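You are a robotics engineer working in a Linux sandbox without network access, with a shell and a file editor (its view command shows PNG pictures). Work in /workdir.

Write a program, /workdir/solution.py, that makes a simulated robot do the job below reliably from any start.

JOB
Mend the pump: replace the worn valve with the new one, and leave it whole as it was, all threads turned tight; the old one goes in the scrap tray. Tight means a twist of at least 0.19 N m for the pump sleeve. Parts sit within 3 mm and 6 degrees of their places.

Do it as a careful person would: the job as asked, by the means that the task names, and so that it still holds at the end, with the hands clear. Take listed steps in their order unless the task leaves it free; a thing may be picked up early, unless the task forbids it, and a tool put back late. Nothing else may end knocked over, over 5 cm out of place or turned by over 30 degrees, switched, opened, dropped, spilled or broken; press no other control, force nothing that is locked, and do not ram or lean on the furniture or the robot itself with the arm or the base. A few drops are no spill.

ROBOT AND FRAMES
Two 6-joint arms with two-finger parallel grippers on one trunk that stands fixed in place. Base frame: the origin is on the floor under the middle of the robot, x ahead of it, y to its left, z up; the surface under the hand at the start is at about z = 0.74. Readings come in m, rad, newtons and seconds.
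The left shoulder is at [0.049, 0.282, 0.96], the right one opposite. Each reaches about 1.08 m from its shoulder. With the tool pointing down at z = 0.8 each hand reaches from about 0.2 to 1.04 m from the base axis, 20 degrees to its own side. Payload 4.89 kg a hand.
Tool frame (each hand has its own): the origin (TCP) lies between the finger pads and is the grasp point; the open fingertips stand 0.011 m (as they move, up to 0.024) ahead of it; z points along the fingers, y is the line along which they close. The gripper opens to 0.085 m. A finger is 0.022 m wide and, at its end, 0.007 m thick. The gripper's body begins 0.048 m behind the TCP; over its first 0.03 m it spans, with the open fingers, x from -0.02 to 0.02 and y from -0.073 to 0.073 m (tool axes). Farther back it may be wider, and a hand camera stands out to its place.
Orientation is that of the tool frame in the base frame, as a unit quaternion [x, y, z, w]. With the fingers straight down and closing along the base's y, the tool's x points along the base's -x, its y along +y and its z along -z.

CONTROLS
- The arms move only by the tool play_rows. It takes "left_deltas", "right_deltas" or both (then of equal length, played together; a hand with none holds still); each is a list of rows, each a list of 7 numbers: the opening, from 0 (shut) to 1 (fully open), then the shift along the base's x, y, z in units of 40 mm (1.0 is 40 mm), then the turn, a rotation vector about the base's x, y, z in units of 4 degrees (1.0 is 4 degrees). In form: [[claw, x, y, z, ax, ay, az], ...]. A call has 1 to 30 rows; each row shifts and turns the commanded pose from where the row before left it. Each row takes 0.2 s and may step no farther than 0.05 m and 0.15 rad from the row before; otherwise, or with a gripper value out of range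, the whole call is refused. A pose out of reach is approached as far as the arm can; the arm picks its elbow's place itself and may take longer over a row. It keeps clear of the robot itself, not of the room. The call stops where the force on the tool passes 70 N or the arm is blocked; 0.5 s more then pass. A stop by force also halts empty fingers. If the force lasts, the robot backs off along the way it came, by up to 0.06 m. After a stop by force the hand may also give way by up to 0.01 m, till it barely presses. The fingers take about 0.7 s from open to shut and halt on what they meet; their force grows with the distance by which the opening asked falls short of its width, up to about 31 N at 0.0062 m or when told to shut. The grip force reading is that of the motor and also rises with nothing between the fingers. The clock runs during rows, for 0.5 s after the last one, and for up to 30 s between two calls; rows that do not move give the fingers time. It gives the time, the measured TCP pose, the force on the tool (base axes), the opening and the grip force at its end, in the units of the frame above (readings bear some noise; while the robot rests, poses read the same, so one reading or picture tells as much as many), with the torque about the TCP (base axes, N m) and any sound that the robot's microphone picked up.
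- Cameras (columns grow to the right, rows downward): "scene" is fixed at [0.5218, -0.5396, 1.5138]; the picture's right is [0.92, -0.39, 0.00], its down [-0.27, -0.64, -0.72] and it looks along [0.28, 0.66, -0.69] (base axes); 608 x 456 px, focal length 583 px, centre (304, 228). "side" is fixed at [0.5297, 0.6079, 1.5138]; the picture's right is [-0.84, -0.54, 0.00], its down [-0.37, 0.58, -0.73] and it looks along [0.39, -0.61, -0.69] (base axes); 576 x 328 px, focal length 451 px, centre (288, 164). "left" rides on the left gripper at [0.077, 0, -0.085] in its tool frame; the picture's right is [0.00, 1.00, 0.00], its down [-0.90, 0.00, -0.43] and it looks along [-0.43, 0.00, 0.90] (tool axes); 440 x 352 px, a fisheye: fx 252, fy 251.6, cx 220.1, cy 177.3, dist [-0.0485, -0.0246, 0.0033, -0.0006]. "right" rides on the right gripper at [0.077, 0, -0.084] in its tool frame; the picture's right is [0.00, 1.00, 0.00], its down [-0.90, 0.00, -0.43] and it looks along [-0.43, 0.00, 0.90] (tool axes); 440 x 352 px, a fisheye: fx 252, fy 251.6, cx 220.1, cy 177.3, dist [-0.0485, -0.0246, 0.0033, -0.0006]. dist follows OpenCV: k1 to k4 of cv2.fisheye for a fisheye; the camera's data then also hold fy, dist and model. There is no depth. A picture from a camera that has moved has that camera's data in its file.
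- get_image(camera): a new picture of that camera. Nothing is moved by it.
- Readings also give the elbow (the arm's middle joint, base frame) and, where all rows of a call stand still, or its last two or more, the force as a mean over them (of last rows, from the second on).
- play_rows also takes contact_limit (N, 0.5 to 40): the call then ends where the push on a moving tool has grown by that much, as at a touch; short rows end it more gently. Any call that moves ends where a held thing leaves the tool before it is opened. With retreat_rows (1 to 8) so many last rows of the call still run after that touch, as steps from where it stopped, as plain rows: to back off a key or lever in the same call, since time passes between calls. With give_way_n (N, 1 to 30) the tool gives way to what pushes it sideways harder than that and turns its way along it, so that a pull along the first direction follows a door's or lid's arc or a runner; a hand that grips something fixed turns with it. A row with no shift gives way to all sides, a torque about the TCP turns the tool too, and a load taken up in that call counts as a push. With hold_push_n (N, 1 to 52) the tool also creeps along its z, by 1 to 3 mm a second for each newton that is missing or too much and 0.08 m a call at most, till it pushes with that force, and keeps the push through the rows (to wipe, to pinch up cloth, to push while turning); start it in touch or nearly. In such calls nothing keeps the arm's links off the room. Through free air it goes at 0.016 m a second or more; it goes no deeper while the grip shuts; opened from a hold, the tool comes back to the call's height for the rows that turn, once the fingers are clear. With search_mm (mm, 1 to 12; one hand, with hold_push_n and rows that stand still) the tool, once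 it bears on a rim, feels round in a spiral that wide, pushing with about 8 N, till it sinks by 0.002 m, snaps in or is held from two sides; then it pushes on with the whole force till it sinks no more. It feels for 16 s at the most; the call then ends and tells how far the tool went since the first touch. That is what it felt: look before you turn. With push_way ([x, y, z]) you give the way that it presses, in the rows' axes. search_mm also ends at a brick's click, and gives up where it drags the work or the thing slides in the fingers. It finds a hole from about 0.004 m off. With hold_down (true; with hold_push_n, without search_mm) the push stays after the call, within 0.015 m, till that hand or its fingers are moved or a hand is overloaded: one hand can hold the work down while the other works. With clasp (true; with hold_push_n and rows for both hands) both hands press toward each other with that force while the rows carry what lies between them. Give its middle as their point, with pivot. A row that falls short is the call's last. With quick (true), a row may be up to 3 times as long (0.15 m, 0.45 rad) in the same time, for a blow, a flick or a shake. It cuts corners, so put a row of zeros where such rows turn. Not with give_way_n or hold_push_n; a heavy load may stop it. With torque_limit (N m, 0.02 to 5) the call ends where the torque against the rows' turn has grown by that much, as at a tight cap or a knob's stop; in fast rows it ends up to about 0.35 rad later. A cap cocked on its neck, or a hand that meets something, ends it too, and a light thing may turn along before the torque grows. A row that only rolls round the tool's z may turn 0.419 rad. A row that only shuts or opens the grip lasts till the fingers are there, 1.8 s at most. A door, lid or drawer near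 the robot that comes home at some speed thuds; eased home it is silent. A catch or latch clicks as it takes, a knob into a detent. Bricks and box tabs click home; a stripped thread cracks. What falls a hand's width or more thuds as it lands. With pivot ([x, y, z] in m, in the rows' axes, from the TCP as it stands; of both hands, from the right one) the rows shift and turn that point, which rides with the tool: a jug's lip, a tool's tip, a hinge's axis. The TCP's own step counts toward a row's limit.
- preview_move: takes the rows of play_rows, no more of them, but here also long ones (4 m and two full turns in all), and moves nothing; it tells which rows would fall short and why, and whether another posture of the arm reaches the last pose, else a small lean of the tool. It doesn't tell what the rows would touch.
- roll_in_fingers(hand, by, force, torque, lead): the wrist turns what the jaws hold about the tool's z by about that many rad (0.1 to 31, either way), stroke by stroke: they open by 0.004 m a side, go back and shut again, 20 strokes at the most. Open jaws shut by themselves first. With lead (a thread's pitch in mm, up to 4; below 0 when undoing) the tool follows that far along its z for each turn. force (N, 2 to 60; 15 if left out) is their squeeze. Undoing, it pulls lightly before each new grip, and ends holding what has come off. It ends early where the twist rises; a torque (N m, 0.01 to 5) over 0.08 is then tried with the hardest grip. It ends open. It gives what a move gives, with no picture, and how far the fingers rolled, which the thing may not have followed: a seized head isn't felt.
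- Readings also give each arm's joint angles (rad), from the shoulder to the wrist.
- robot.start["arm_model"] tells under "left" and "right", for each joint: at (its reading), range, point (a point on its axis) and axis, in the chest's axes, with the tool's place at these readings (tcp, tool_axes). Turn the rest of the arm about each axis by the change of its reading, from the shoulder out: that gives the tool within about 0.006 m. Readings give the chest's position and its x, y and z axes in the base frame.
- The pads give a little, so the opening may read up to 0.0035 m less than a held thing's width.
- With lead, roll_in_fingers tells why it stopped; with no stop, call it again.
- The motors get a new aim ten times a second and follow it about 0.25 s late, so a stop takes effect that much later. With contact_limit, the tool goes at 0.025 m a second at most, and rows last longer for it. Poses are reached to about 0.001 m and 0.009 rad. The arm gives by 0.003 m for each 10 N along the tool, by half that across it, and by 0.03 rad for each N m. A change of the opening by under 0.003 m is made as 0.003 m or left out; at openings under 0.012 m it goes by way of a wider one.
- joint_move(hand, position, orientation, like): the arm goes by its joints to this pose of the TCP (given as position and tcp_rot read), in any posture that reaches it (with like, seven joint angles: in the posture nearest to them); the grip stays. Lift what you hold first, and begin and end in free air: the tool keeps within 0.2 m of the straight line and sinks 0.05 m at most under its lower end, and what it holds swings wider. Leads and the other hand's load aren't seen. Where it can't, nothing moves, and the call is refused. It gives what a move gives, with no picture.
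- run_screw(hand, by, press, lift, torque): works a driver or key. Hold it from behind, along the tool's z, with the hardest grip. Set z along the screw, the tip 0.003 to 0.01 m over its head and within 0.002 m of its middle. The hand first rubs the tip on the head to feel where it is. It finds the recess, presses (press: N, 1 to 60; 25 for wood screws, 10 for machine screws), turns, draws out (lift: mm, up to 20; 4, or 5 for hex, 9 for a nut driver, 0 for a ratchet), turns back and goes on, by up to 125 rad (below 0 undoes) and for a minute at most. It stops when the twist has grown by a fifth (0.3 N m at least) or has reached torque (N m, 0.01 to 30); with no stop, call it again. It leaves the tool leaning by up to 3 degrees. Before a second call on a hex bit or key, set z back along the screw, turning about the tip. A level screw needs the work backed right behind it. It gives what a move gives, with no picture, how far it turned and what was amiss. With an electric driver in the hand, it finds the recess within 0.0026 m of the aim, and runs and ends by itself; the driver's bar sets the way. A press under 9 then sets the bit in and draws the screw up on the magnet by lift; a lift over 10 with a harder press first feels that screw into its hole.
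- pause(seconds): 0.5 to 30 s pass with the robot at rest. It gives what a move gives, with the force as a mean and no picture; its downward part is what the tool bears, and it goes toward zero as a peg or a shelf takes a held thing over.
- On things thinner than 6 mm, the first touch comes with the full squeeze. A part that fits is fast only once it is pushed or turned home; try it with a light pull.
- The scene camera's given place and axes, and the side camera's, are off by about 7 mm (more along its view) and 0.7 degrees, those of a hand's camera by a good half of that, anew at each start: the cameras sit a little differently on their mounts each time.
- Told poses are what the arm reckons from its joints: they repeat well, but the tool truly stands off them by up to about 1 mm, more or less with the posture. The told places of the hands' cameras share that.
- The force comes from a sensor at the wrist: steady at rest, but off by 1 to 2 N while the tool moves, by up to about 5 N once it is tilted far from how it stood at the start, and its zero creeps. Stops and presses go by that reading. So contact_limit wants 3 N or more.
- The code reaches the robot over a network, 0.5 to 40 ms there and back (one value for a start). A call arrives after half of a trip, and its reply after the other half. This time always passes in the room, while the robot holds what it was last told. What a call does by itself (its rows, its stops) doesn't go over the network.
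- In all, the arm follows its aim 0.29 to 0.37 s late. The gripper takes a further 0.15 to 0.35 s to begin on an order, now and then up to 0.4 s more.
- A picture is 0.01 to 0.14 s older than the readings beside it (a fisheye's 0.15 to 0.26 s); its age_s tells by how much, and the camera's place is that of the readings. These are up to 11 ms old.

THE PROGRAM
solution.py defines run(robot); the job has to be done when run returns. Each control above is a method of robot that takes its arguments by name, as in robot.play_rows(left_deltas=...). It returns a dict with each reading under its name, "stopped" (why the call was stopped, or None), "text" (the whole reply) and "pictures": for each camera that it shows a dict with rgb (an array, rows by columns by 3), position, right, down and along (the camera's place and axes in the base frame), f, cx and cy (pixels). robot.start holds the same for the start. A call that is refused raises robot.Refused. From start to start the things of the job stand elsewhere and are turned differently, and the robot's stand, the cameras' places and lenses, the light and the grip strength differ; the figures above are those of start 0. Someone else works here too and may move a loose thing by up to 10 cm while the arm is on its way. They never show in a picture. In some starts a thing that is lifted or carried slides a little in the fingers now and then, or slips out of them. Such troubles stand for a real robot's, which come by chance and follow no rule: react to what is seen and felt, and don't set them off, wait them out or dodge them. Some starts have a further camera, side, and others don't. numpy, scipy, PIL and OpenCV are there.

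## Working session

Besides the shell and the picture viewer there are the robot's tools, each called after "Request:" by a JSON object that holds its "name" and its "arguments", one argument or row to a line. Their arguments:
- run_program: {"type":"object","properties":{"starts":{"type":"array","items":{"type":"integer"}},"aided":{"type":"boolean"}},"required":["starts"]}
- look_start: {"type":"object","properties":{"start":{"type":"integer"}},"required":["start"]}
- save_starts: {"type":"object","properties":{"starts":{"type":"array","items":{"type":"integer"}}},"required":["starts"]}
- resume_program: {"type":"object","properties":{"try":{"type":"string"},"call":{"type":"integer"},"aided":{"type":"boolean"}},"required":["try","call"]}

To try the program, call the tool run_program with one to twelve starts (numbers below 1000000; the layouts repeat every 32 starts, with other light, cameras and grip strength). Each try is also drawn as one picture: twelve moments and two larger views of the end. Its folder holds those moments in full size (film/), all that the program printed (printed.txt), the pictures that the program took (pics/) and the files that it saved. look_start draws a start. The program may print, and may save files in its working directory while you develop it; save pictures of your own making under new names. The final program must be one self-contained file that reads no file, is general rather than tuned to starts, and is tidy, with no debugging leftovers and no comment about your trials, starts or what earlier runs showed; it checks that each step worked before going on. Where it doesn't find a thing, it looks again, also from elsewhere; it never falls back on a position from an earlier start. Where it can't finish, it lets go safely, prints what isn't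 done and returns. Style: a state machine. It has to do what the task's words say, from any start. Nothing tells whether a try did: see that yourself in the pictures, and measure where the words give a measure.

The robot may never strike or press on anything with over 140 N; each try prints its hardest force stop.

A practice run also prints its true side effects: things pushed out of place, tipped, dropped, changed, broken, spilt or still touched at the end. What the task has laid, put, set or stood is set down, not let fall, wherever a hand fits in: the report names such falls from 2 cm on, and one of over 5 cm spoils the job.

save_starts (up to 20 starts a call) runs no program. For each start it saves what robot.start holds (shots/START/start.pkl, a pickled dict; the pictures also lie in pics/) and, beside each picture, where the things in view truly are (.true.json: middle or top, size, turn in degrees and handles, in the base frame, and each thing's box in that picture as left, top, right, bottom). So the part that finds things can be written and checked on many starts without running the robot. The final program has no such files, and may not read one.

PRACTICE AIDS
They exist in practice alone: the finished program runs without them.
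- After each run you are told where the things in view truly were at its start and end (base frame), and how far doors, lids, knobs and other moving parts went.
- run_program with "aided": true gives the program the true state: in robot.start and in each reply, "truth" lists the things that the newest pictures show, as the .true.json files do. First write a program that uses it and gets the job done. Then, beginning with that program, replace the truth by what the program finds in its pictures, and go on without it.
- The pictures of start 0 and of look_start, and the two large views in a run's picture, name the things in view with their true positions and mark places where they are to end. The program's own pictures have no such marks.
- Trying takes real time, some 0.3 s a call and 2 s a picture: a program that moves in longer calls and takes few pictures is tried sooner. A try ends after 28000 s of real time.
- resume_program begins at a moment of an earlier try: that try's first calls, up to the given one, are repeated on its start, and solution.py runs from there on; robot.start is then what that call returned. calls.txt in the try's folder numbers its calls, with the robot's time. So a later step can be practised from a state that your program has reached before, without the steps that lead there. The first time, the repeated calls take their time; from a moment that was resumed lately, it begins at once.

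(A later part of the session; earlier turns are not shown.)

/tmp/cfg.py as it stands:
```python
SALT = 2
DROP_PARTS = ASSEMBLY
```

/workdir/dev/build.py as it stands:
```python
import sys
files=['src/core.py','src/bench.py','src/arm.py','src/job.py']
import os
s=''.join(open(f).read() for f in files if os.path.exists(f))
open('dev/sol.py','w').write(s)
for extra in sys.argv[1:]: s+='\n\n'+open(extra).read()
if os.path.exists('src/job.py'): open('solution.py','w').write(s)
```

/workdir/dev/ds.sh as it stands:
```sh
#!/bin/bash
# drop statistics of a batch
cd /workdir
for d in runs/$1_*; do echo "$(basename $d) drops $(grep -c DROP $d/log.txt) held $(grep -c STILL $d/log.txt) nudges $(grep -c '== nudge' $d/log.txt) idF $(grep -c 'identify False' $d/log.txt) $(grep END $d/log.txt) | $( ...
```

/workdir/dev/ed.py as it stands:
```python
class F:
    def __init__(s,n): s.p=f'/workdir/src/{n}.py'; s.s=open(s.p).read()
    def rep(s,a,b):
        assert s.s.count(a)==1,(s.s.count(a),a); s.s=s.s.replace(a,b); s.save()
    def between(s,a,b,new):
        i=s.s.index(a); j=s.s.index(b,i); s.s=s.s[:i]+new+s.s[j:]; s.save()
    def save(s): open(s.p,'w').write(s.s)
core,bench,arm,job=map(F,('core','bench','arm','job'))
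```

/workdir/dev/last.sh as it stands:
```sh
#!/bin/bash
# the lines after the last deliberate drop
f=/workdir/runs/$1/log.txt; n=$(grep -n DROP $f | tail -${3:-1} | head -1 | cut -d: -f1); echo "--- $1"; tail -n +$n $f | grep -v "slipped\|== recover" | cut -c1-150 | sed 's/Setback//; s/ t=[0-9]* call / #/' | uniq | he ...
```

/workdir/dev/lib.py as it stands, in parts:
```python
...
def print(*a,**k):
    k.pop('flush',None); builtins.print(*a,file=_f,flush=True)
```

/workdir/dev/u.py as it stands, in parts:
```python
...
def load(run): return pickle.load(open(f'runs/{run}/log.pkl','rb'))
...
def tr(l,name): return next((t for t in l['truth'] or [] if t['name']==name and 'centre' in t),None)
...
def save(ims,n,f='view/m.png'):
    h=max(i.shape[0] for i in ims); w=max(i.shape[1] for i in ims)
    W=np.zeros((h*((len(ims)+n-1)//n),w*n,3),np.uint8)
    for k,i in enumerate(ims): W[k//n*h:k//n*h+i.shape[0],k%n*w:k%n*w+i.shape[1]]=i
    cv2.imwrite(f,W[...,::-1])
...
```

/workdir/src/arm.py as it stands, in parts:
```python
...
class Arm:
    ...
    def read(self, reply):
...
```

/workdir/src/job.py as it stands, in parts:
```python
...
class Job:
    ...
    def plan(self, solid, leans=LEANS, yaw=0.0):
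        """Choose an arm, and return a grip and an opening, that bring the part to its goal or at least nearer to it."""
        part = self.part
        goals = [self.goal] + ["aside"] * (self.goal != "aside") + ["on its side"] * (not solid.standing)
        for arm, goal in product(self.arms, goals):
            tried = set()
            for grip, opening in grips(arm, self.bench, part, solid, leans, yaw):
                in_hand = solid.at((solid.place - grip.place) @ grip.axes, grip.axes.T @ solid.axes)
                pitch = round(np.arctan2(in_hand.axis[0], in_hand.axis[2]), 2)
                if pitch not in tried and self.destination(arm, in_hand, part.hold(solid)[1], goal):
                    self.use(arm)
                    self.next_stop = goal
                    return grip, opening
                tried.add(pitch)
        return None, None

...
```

```bash
cd /workdir; cat > /tmp/e.py <<'EOF'
exec(open('dev/ed.py').read())
job.rep("        for arm, goal in product(self.arms, goals):","        for goal, arm in product(goals, self.arms):")
EOF
python3 /tmp/e.py; echo 'SALT, CHANCE, TIMES = 5, 0.45, (1.8, 9.0)
DROP_PARTS = [WORN] + ASSEMBLY' > /tmp/cfg.py; python3 dev/build.py dev/trace.py /tmp/cfg.py dev/drop.py
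```

```text
(no output)
```

Request:
{"name": "run_program", "arguments": {
  "starts": [1124,1125,1126,1127,1128,1129,1130,1131,1141,1142,1170,1202],
  "aided": true
}}

```text
start 1124: the program ran to its end; ended at 643 s after 353 calls; force stops 0; side effects: none; picture: runs/048_start1124/film.png
truly, at the start (base frame, m): new valve middle [0.702, 0.113, 0.757], turned -23.0 degrees; pump plunger middle [0.74, 0.25, 0.875], turned -90.0 degrees; pump sleeve middle [0.74, 0.25, 0.842], turned -90.0 degrees; scrap tray top [0.826, 0.098, 0.744], turned -60.0 degrees
truly, at the end (base frame, m): new valve middle [0.74, 0.251, 0.828], turned -23.0 degrees; pump plunger middle [0.74, 0.25, 0.875], turned -90.0 degrees; pump sleeve middle [0.74, 0.25, 0.842], turned -91.0 degrees; worn valve middle [0.828, 0.093, 0.761], turned -47.0 degrees; scrap tray top [0.826, 0.098, 0.744], turned -60.0 degrees
The pump is mended: the new valve is in, the sleeve is tight and the worn valve lies in the tray.

start 1125: the program ran to its end; ended at 522 s after 272 calls; force stops 0; side effects: none; picture: runs/048_start1125/film.png
truly, at the start (base frame, m): new valve middle [0.834, 0.038, 0.757], turned -4.0 degrees; pump plunger middle [0.89, 0.15, 0.875], turned -90.0 degrees; pump sleeve middle [0.89, 0.15, 0.842], turned -90.0 degrees; scrap tray top [0.861, -0.089, 0.744], turned -80.0 degrees; scrap tray middle [0.861, -0.089, 0.751], turned -80.0 degrees
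truly, at the end (base frame, m): pump plunger middle [0.89, 0.15, 0.875], turned -91.0 degrees; pump sleeve middle [0.89, 0.15, 0.842], turned -91.0 degrees; worn valve middle [0.856, -0.095, 0.761], turned -120.0 degrees; scrap tray top [0.861, -0.089, 0.744], turned -80.0 degrees
The pump is mended: the new valve is in, the sleeve is tight and the worn valve lies in the tray.

start 1126: the program ran to its end; ended at 690 s after 405 calls; force stops 0; side effects: none; picture: runs/048_start1126/film.png
truly, at the start (base frame, m): new valve middle [0.791, 0.147, 0.757], turned 50.0 degrees; pump plunger middle [0.84, 0.25, 0.875], turned -90.0 degrees; pump sleeve middle [0.84, 0.25, 0.842], turned -90.0 degrees; scrap tray top [0.823, 0.042, 0.744], turned -169.0 degrees; scrap tray middle [0.823, 0.042, 0.751], turned -169.0 degrees
truly, at the end (base frame, m): new valve middle [0.84, 0.249, 0.828], turned -10.0 degrees; pump plunger middle [0.84, 0.249, 0.875], turned -30.0 degrees; pump sleeve middle [0.84, 0.25, 0.842], turned 28.0 degrees; worn valve middle [0.826, 0.037, 0.761], turned -90.0 degrees; scrap tray top [0.823, 0.042, 0.744], turned -169.0 degrees
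The pump is mended: the new valve is in, the sleeve is tight and the worn valve lies in the tray.

start 1127: the program ran to its end; ended at 587 s after 321 calls; force stops 0; side effects: none; picture: runs/048_start1127/film.png
truly, at the start (base frame, m): new valve middle [0.909, 0.036, 0.757], turned -31.0 degrees; pump plunger middle [0.79, 0.15, 0.875], turned -90.0 degrees; pump sleeve middle [0.79, 0.15, 0.842], turned -90.0 degrees; scrap tray top [0.79, -0.117, 0.744], turned -91.0 degrees
truly, at the end (base frame, m): new valve middle [0.79, 0.15, 0.828], turned -33.0 degrees; pump plunger middle [0.79, 0.15, 0.875], turned -90.0 degrees; pump sleeve middle [0.79, 0.15, 0.842], turned -140.0 degrees; worn valve middle [0.79, -0.113, 0.761], turned -90.0 degrees; scrap tray top [0.79, -0.117, 0.744], turned -91.0 degrees
The pump is mended: the new valve is in, the sleeve is tight and the worn valve lies in the tray.

start 1128: the program ran to its end; ended at 792 s after 445 calls; force stops 0; side effects: none; picture: runs/048_start1128/film.png
truly, at the start (base frame, m): new valve middle [0.735, 0.133, 0.757], turned -101.0 degrees; pump plunger middle [0.84, 0.2, 0.875], turned -90.0 degrees; pump sleeve middle [0.84, 0.2, 0.842], turned -90.0 degrees; scrap tray top [0.953, 0.043, 0.744], turned -80.0 degrees
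truly, at the end (base frame, m): new valve middle [0.84, 0.2, 0.828], turned -98.0 degrees; pump plunger middle [0.84, 0.201, 0.875], turned 114.0 degrees; pump sleeve middle [0.84, 0.2, 0.842], turned -30.0 degrees; worn valve middle [0.955, 0.041, 0.761], turned -90.0 degrees; scrap tray top [0.953, 0.043, 0.744], turned -80.0 degrees
The pump is mended: the new valve is in, the sleeve is tight and the worn valve lies in the tray.

start 1129: the program ran to its end; ended at 590 s after 315 calls; force stops 0; side effects: none; picture: runs/048_start1129/film.png
truly, at the start (base frame, m): new valve middle [0.855, 0.18, 0.757], turned 103.0 degrees; pump plunger middle [0.74, 0.15, 0.875], turned -90.0 degrees; pump sleeve middle [0.74, 0.15, 0.842], turned -90.0 degrees; scrap tray top [0.787, -0.161, 0.744], turned -97.0 degrees; scrap tray middle [0.787, -0.161, 0.751], turned -97.0 degrees
truly, at the end (base frame, m): new valve middle [0.739, 0.149, 0.828], turned 103.0 degrees; pump plunger middle [0.739, 0.149, 0.875], turned -83.0 degrees; pump sleeve middle [0.74, 0.15, 0.842], turned 78.0 degrees; worn valve middle [0.789, -0.163, 0.761], turned -90.0 degrees; scrap tray top [0.787, -0.161, 0.744], turned -97.0 degrees
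The pump is mended: the new valve is in, the sleeve is tight and the worn valve lies in the tray.

start 1130: the program ran to its end; ended at 851 s after 487 calls; force stops 0; side effects: none; picture: runs/048_start1130/film.png
truly, at the start (base frame, m): new valve middle [0.799, -0.006, 0.757], turned 128.0 degrees; pump plunger middle [0.89, 0.15, 0.875], turned -90.0 degrees; pump sleeve middle [0.89, 0.15, 0.842], turned -90.0 degrees; scrap tray top [0.93, -0.158, 0.744], turned -83.0 degrees
truly, at the end (base frame, m): new valve middle [0.889, 0.15, 0.828], turned -88.0 degrees; pump plunger middle [0.89, 0.149, 0.875], turned -60.0 degrees; pump sleeve middle [0.89, 0.15, 0.842], turned 60.0 degrees; worn valve middle [0.932, -0.159, 0.761], turned -120.0 degrees; scrap tray top [0.93, -0.159, 0.744], turned -83.0 degrees
The pump is mended: the new valve is in, the sleeve is tight and the worn valve lies in the tray.

start 1131: the program ran to its end; ended at 642 s after 350 calls; force stops 0; side effects: none; picture: runs/048_start1131/film.png
truly, at the start (base frame, m): new valve middle [0.8, 0.074, 0.757], turned 164.0 degrees; pump plunger middle [0.69, 0.1, 0.875], turned -90.0 degrees; pump sleeve middle [0.69, 0.1, 0.842], turned -90.0 degrees; scrap tray top [0.613, -0.092, 0.744], turned 99.0 degrees; scrap tray middle [0.613, -0.092, 0.751], turned 99.0 degrees
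truly, at the end (base frame, m): new valve middle [0.69, 0.099, 0.828], turned 163.0 degrees; pump plunger middle [0.69, 0.1, 0.875], turned -13.0 degrees; pump sleeve middle [0.69, 0.1, 0.842], turned -16.0 degrees; worn valve middle [0.617, -0.096, 0.761], turned -90.0 degrees; scrap tray top [0.613, -0.092, 0.744], turned 99.0 degrees
The pump is mended: the new valve is in, the sleeve is tight and the worn valve lies in the tray.

start 1141: the program ran to its end; ended at 879 s after 488 calls; force stops 0; side effects: none; picture: runs/048_start1141/film.png
truly, at the start (base frame, m): new valve middle [0.896, -0.187, 0.757], turned -27.0 degrees; pump plunger middle [0.79, 0.05, 0.875], turned -90.0 degrees; pump sleeve middle [0.79, 0.05, 0.842], turned -90.0 degrees; scrap tray top [0.658, -0.05, 0.744], turned -154.0 degrees; scrap tray middle [0.658, -0.05, 0.751], turned -154.0 degrees
truly, at the end (base frame, m): new valve middle [0.79, 0.05, 0.828], turned -86.0 degrees; pump plunger middle [0.79, 0.049, 0.875], turned -90.0 degrees; pump sleeve middle [0.79, 0.05, 0.842], turned 5.0 degrees; worn valve middle [0.659, -0.053, 0.761], turned -89.0 degrees; scrap tray top [0.658, -0.053, 0.744], turned -155.0 degrees
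The pump is mended: the new valve is in, the sleeve is tight and the worn valve lies in the tray.

start 1142: the program ran to its end; ended at 695 s after 386 calls; force stops 0; side effects: none; picture: runs/048_start1142/film.png
truly, at the start (base frame, m): new valve middle [0.855, -0.123, 0.757], turned -22.0 degrees; pump plunger middle [0.79, 0.05, 0.875], turned -90.0 degrees; pump sleeve middle [0.79, 0.05, 0.842], turned -90.0 degrees; scrap tray top [0.699, -0.12, 0.744], turned 159.0 degrees; scrap tray middle [0.699, -0.12, 0.751], turned 159.0 degrees
truly, at the end (base frame, m): new valve middle [0.791, 0.05, 0.828], turned -105.0 degrees; pump plunger middle [0.79, 0.05, 0.875], turned -85.0 degrees; pump sleeve middle [0.79, 0.05, 0.842], turned -80.0 degrees; worn valve middle [0.697, -0.124, 0.761], turned -119.0 degrees; scrap tray top [0.699, -0.12, 0.744], turned 159.0 degrees
The pump is mended: the new valve is in, the sleeve is tight and the worn valve lies in the tray.

start 1170: the program ran to its end; ended at 632 s after 337 calls; force stops 0; side effects: none; picture: runs/048_start1170/film.png
truly, at the start (base frame, m): new valve middle [0.739, -0.224, 0.757], turned 111.0 degrees; pump plunger middle [0.81, -0.3, 0.875], turned 90.0 degrees; pump sleeve middle [0.81, -0.3, 0.842], turned 90.0 degrees; scrap tray top [0.846, -0.124, 0.744], turned 102.0 degrees; pump leaflet middle [0.583, -0.326, 0.873], turned 92.0 degrees
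truly, at the end (base frame, m): new valve middle [0.808, -0.301, 0.825], turned -68.0 degrees; valve guide middle [0.521, 0.18, 0.754], turned 90.0 degrees; pump bellows middle [0.861, -0.459, 0.763], turned 90.0 degrees; pump plunger middle [0.665, -0.081, 0.757], turned 97.0 degrees; pump sleeve middle [0.44, 0.05, 0.771], turned -91.0 degrees; worn valve middle [0.85, -0.119, 0.761], turned 60.0 degrees; scrap tray top [0.846, -0.124, 0.744], turned 102.0 degrees; pump leaflet middle [0.583, -0.326, 0.873], turned 92.0 degrees
Stopped, because the new valve wasn't found. Not done: the new valve isn't in the pump; the valve guide isn't in the pump; the pump bellows isn't in the pump; the pump plunger isn't in the pump; the pump sleeve isn't in the pump; the sleeve isn't proven tight.

start 1202: the program ran to its end; ended at 745 s after 408 calls; force stops 0; side effects: none; picture: runs/048_start1202/film.png
truly, at the start (base frame, m): new valve middle [0.739, -0.224, 0.757], turned 111.0 degrees; pump plunger middle [0.81, -0.3, 0.875], turned 90.0 degrees; pump sleeve middle [0.81, -0.3, 0.842], turned 90.0 degrees; scrap tray top [0.846, -0.124, 0.744], turned 102.0 degrees; pump leaflet middle [0.583, -0.326, 0.873], turned 92.0 degrees
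truly, at the end (base frame, m): new valve middle [0.81, -0.3, 0.828], turned 90.0 degrees; pump plunger middle [0.81, -0.3, 0.875], turned 114.0 degrees; pump sleeve middle [0.81, -0.3, 0.842], turned 119.0 degrees; worn valve middle [0.847, -0.121, 0.761], turned 60.0 degrees; scrap tray top [0.846, -0.124, 0.744], turned 102.0 degrees; pump leaflet middle [0.583, -0.326, 0.873], turned 92.0 degrees
The pump is mended: the new valve is in, the sleeve is tight and the worn valve lies in the tray.
```

```bash
cd /workdir; dev/ds.sh 048 | cut -c1-60; dev/last.sh 048_start1170 30; python3 dev/build.py > /dev/null; cat > /tmp/v.py <<'EOF'
exec(open('dev/u.py').read())
L=load('048_start1170')
k=[i for i,l in enumerate(L) if l['state']=='search' and l['part']=='new valve'][-6:]
print(k,[tr(L[i],'new valve') for i in k[-1:]])
save([L[i]['cam']['rgb'] for i in k[-2:]],2)
EOF
python3 /tmp/v.py
```

```text
048_start1124 drops 2 held 0 nudges 0 idF 0 END t=643 calls 
048_start1125 drops 1 held 0 nudges 0 idF 0 END t=522 calls 
048_start1126 drops 4 held 0 nudges 0 idF 0 END t=690 calls 
048_start1127 drops 5 held 0 nudges 0 idF 0 END t=587 calls 
048_start1128 drops 4 held 0 nudges 0 idF 0 END t=792 calls 
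048_start1129 drops 2 held 0 nudges 0 idF 0 END t=590 calls 
048_start1130 drops 5 held 0 nudges 1 idF 0 END t=851 calls 
048_start1131 drops 4 held 0 nudges 0 idF 0 END t=642 calls 
048_start1141 drops 3 held 0 nudges 0 idF 0 END t=879 calls 
048_start1142 drops 6 held 0 nudges 0 idF 0 END t=695 calls 
048_start1170 drops 3 held 0 nudges 0 idF 0 END t=632 calls 
048_start1202 drops 5 held 0 nudges 0 idF 0 END t=745 calls 
--- 048_start1170
   DROP new valve put_in at [ 0.81  -0.301  0.892] off pump 0.001 call 173
== check_seat new valve pump #178
   feel None off [-0.4, 0.4] F [0.2, 0.4, 0.1] w 0.0 yaw 0 lean 0 [0.815, -0.296, 0.829]
== search new valve None #184
== grope new valve None #193
== check_seat new valve None #213
   feel None off [-0.4, -0.4] F [0.1, -0.1, -0.1] w 0.0 yaw 0 lean 0 [0.811, -0.304, 0.828]
== search new valve None #219
== grope new valve None #263
   stop: play_rows stopped in row 1 (right hand): the held thing left the tool; the commanded pose is now the measured one
== check_seat new valve None #283
   feel None off [0.7, -0.7] F [-0.5, -0.8, 3.3] w 0.0 yaw 0 lean 0 [0.808, -0.301, 0.825]
== search new valve None #289
== give_up new valve None #336
END t=632 calls 337 real 316
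[49, 50, 51, 52, 53, 54] [{'name': 'new valve', 'centre': [0.808, -0.301, 0.825], 'size': [0.026, 0.026, 0.034], 'yaw': -68.0, 'tilt': 100, 'foot_top_z': [0.807, 0.843]}]
```

View /workdir/view/m.png

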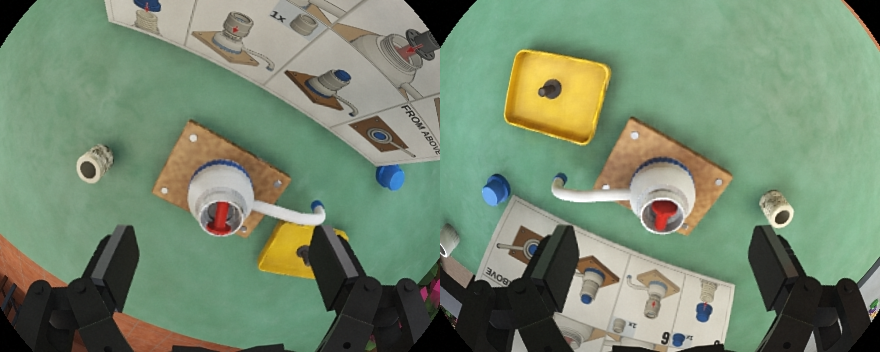

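```bash
cd /workdir; cp -r src /tmp/src_048; python3 dev/build.py; cat dev/build.py; sed -n '/^# -* the arms/,/^class Setback/p;/^# -* grips/,/^# -* the job/p' solution.py; awk 'length>135 {print FILENAME": "FNR": "length}' solution.py; grep -nE "open\(|pickle|truth|import os|debug|trial|start [0-9]" solution.py; grep -n "print(" solution.py | cut -c1-80
```

```text
import sys
files=['src/core.py','src/bench.py','src/arm.py','src/job.py']
import os
s=''.join(open(f).read() for f in files if os.path.exists(f))
open('dev/sol.py','w').write(s)
for extra in sys.argv[1:]: s+='\n\n'+open(extra).read()
if os.path.exists('src/job.py'): open('solution.py','w').write(s)
# ------------------------------------------------------------------ the arms

FULL_OPENING, FULL_STRETCH = 0.085, 0.805
ROW_TIME, ROW_SHIFT, ROW_TURN = 0.2, 0.04, np.radians(4)
FREE_SPEED, CARRY_SPEED = 0.2, 0.1
TOUCH = 4.0
SIDEWAYS_GIVE = 0.00025                 # m for each N
HOVER = 0.06
SPREAD, SNUG_SPREAD = 0.025, 0.012      # by how much the fingers are opened beyond a part's width
THREAD_PITCH = 0.003


class Setback(Exception):
# ------------------------------------------------------------------ grips, pushes and releases

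YAWS = sorted(np.radians(np.arange(-210, 211, 15)), key=abs)
LEANS = np.radians([0, -10, 10, -20, 20, -30, 30, -40, 40, -50, 50, -60, 60])
MOST_LEAN = np.radians(68)
ROOMY, SNUG = 0.012, 0.0015     # margins round the hand
BITE = 0.006                    # how far the fingertips reach past the point that they grip


def fits(arm, pose, width, solids, margin, spread=SPREAD):
    """Whether the hand, shut and open, has room at a pose and can come down on it."""
    return (arm.links(pose, FULL_STRETCH - margin) is not None and arm.links(pose.raised(HOVER + 0.01)) is not None
            and all(arm.room(pose, min(opening, FULL_OPENING), solids) > margin for opening in (width + spread, width)))


def grips(arm, bench, part, solid, leans=LEANS, plain_yaw=0.0):
    """The poses in which the hand can take a part, each with its opening, the roomiest and plainest first."""
    height, width = part.hold(solid)
    solids = bench.obstacles(part)
    flange = replace(solid, pieces=solid.pieces[:1]) if width < 2 * part.radius - 0.004 else None
    fingers = finger_spheres(width)
    yaws = solid.azimuth + np.pi * np.arange(-2, 3) if solid.lying else YAWS
    plain_lean = 0.35 if solid.lying else 0.7 if solid.inverted else 0.0
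    choices = sorted(product(yaws, leans), key=lambda c: abs(c[0] - plain_yaw) + 5 * abs(abs(c[1]) - plain_lean))
    floor = bench.ground_height(solid.middle) + 0.002

    def poses(yaw, lean):
        """From the usual height of the grip upward, those in which the fingers clear the ground and the part's flange."""
        axes = Pose(solid.place, yaw, lean).axes
        for higher in (0, 0.003, 0.006):
            place = solid.place + solid.axis * (height + higher) - axes[:, 2] * (fingertip(width) - BITE)
            centres = place + fingers[:, :3] @ axes.T
            lift = UP * max(0, floor - (centres[:, 2] - fingers[:, 3]).min())
            if not flange or (flange.distance(centres + lift) - fingers[:, 3]).min() > 0.0007:
                yield Pose(place + lift, yaw, lean)

    for (margin, spread, heights), choice in product([(ROOMY, SPREAD, 1), (SNUG, SPREAD, 1), (SNUG, SNUG_SPREAD, 3)], choices):
        for pose in islice(poses(*choice), heights):
            if fits(arm, pose, width, solids, margin, spread):
                yield pose, width + spread


def strokes(arm, bench, part):
    """The first and last poses of strokes in which the shut fingers can push a loose part toward free room, the best first."""
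    solid, solids, spots = bench.loose[part], bench.obstacles(part), bench.free_spots(arm, part) or [bench.pump]
    hull, shares = solid.place + part.hull @ solid.axes.T, np.linspace(0, 1, 11)
    floor = bench.ground_height(solid.middle) + 0.004

    def cost(shift):
        goal = solid.middle + shift
        return apart(spots, goal).min() - 5 * min([0.08] + [other.distance(goal) for other in solids])

    def jams(shift, other):
        return other.distance(hull + shares[:, None, None] * shift).min() < min(other.distance(hull).min() - 0.002, 0.004)

    for shift in sorted(np.vstack([ring(length, 0, 16) @ bench.plate.axes.T for length in (0.025, 0.05, 0.09, 0.13)]), key=cost):
        if any(jams(shift, other) for other in solids):
            continue
        way = unit(shift)
        behind = solid.middle + way * (((hull - solid.middle) @ way).min() - 0.016)
        for lean, aside, yaw in product(LEANS[:7], (0, 0.006, -0.006), np.arctan2(way[1], way[0]) + np.pi / 2 * np.arange(-4, 5)):
            tips = np.array([*behind[:2], floor + 0.011 * abs(np.sin(lean))]) + aside * np.cross(UP, way)
            first = Pose(tips - Pose(tips, yaw, lean).axes[:, 2] * fingertip(0), yaw, lean)
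            if arm.room(first, 0, [solid]) > 0 and all(fits(arm, first.shifted(share * shift), 0, solids, 0.003, 0) for share in shares):
                yield first, first.shifted(shift)
                break


def release_pose(arm, bench, part, in_hand, width, margins, spots, tilt=0.0, askew=(0.0,)):
    """A pose in which the hand rests the part on one of the spots with this tilt, or None.

    askew lists by how much the tilt may fall short, for the part to settle by itself.
    A part is laid with its top toward the arm, which can then stand it up.
    """
    solids = bench.obstacles(part)
    pitch = np.arctan2(-in_hand.axis[0], -in_hand.axis[2])
    exact = min(((sign * tilt - pitch + np.pi) % (2 * np.pi) - np.pi for sign in (1, -1)), key=abs)
    leans = [lean for lean in exact - np.sign(exact) * np.minimum(askew, abs(exact)) if abs(lean) < MOST_LEAN]
    for margin, lean, spot in product(margins, leans, spots):
        inward = unit((arm.base - spot) * [1, 1, 0])
        for yaw in sorted(YAWS, key=lambda yaw: abs(yaw) - 3 * tilt * Pose(spot, yaw, lean).axes @ in_hand.axis @ inward):
            axes = Pose(spot, yaw, lean).axes
            pose = Pose(part.resting(spot, axes @ in_hand.axes).place - axes @ in_hand.place, yaw, lean)
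            if fits(arm, pose, width, solids, margin):
                return pose
    return None


# ------------------------------------------------------------------ the job
solution.py: 77: 136
solution.py: 825: 142
solution.py: 903: 137
solution.py: 1065: 136
solution.py: 1403: 139
1369:        print("The pump is mended: the new valve is in, the sleeve is tight
1405:        print(f"Stopped, because {self.trouble}. Not done: {'; '.join(undon
```

```bash
cd /workdir; grep -n "sound" src/*.py dev/resume.py dev/mock.py | cut -c1-110; awk 'length>130 {print FILENAME":"FNR": "$0}' src/*.py
```

```text
src/job.py:26:        self.sound = 0          # how many of the parts in the pump, from the lowest up, are rig
src/job.py:192:        if len(bench.stack) > self.sound:
src/job.py:405:        elif bench.stack == ASSEMBLY[:self.sound + 1]:
src/job.py:406:            self.sound += 1
src/job.py:411:        self.sound = min(self.sound, len(self.bench.stack))
src/job.py:416:        self.sound = np.clip(rank(self.part) - (self.misfits[self.part] % 2 == 0), 0, self.soun
dev/resume.py:24:    j.sound = 0 if WORN in b.stack else len(b.stack)
src/arm.py:148:         self.read(self.robot.roll_in_fingers(hand=self.side, by=by, force=30, lead=np.sign(by) * THREAD_PITCH * 1000, torque=torque))
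src/arm.py:216:                 for way in chain([[start, goal]], ([start, over(start, z, stretch), over(goal, z, stretch), goal] for z in heights))
src/arm.py:224:         room = partial(self.room, opening=self.width if self.held else max(opening, self.width), solids=bench.obstacles(self.held), load=load)
src/arm.py:302:             if arm.room(first, 0, [solid]) > 0 and all(fits(arm, first.shifted(share * shift), 0, solids, 0.003, 0) for share in shares):
src/bench.py:100:             return knob.at(knob.place + [*x[6:8], 0]), plate.at(pump + [*x[6:8], 0] + [*x[8:10], 0], plate.axes @ turn(UP * x[10]))
src/bench.py:187:         solid = self.fit_part(views, part, [part.resting(spot, tipped(*posture)) for posture in postures], [0.01, 0.005, 0.4, 0.1])
src/core.py:77:         faces = [(side * y * height + z * run) / np.hypot(height, run) for side, run in ((1, half_y - ridge_y), (-1, half_y + ridge_y))]
src/job.py:140:             places = [(point, 0.0) for radius in (0.25, 0.5) for point in centre + ring(radius, 0, 6) if bench.on_table(point)] + places
src/job.py:143:                 if any(self.examine(middle) for middle in bench.strays(self.look_at(point, 0.34, yaw + self.variation), part)[:2]):
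src/job.py:478:         undone = ["the worn valve isn't in the tray"] * (not self.bench.scrapped()) + [f"the {name} isn't in the pump" for name in missing]
```

```bash
cd /workdir && ls && wc -l src/*.py solution.py && diff -rq src /tmp/src_048; cat dev/build.py
```

```text
dev
pics
runs
shots
solution.py
src
start0
view
   324 src/arm.py
   210 src/bench.py
   391 src/core.py
   485 src/job.py
  1410 solution.py
  2820 total
import sys
files=['src/core.py','src/bench.py','src/arm.py','src/job.py']
import os
s=''.join(open(f).read() for f in files if os.path.exists(f))
open('dev/sol.py','w').write(s)
for extra in sys.argv[1:]: s+='\n\n'+open(extra).read()
if os.path.exists('src/job.py'): open('solution.py','w').write(s)
```

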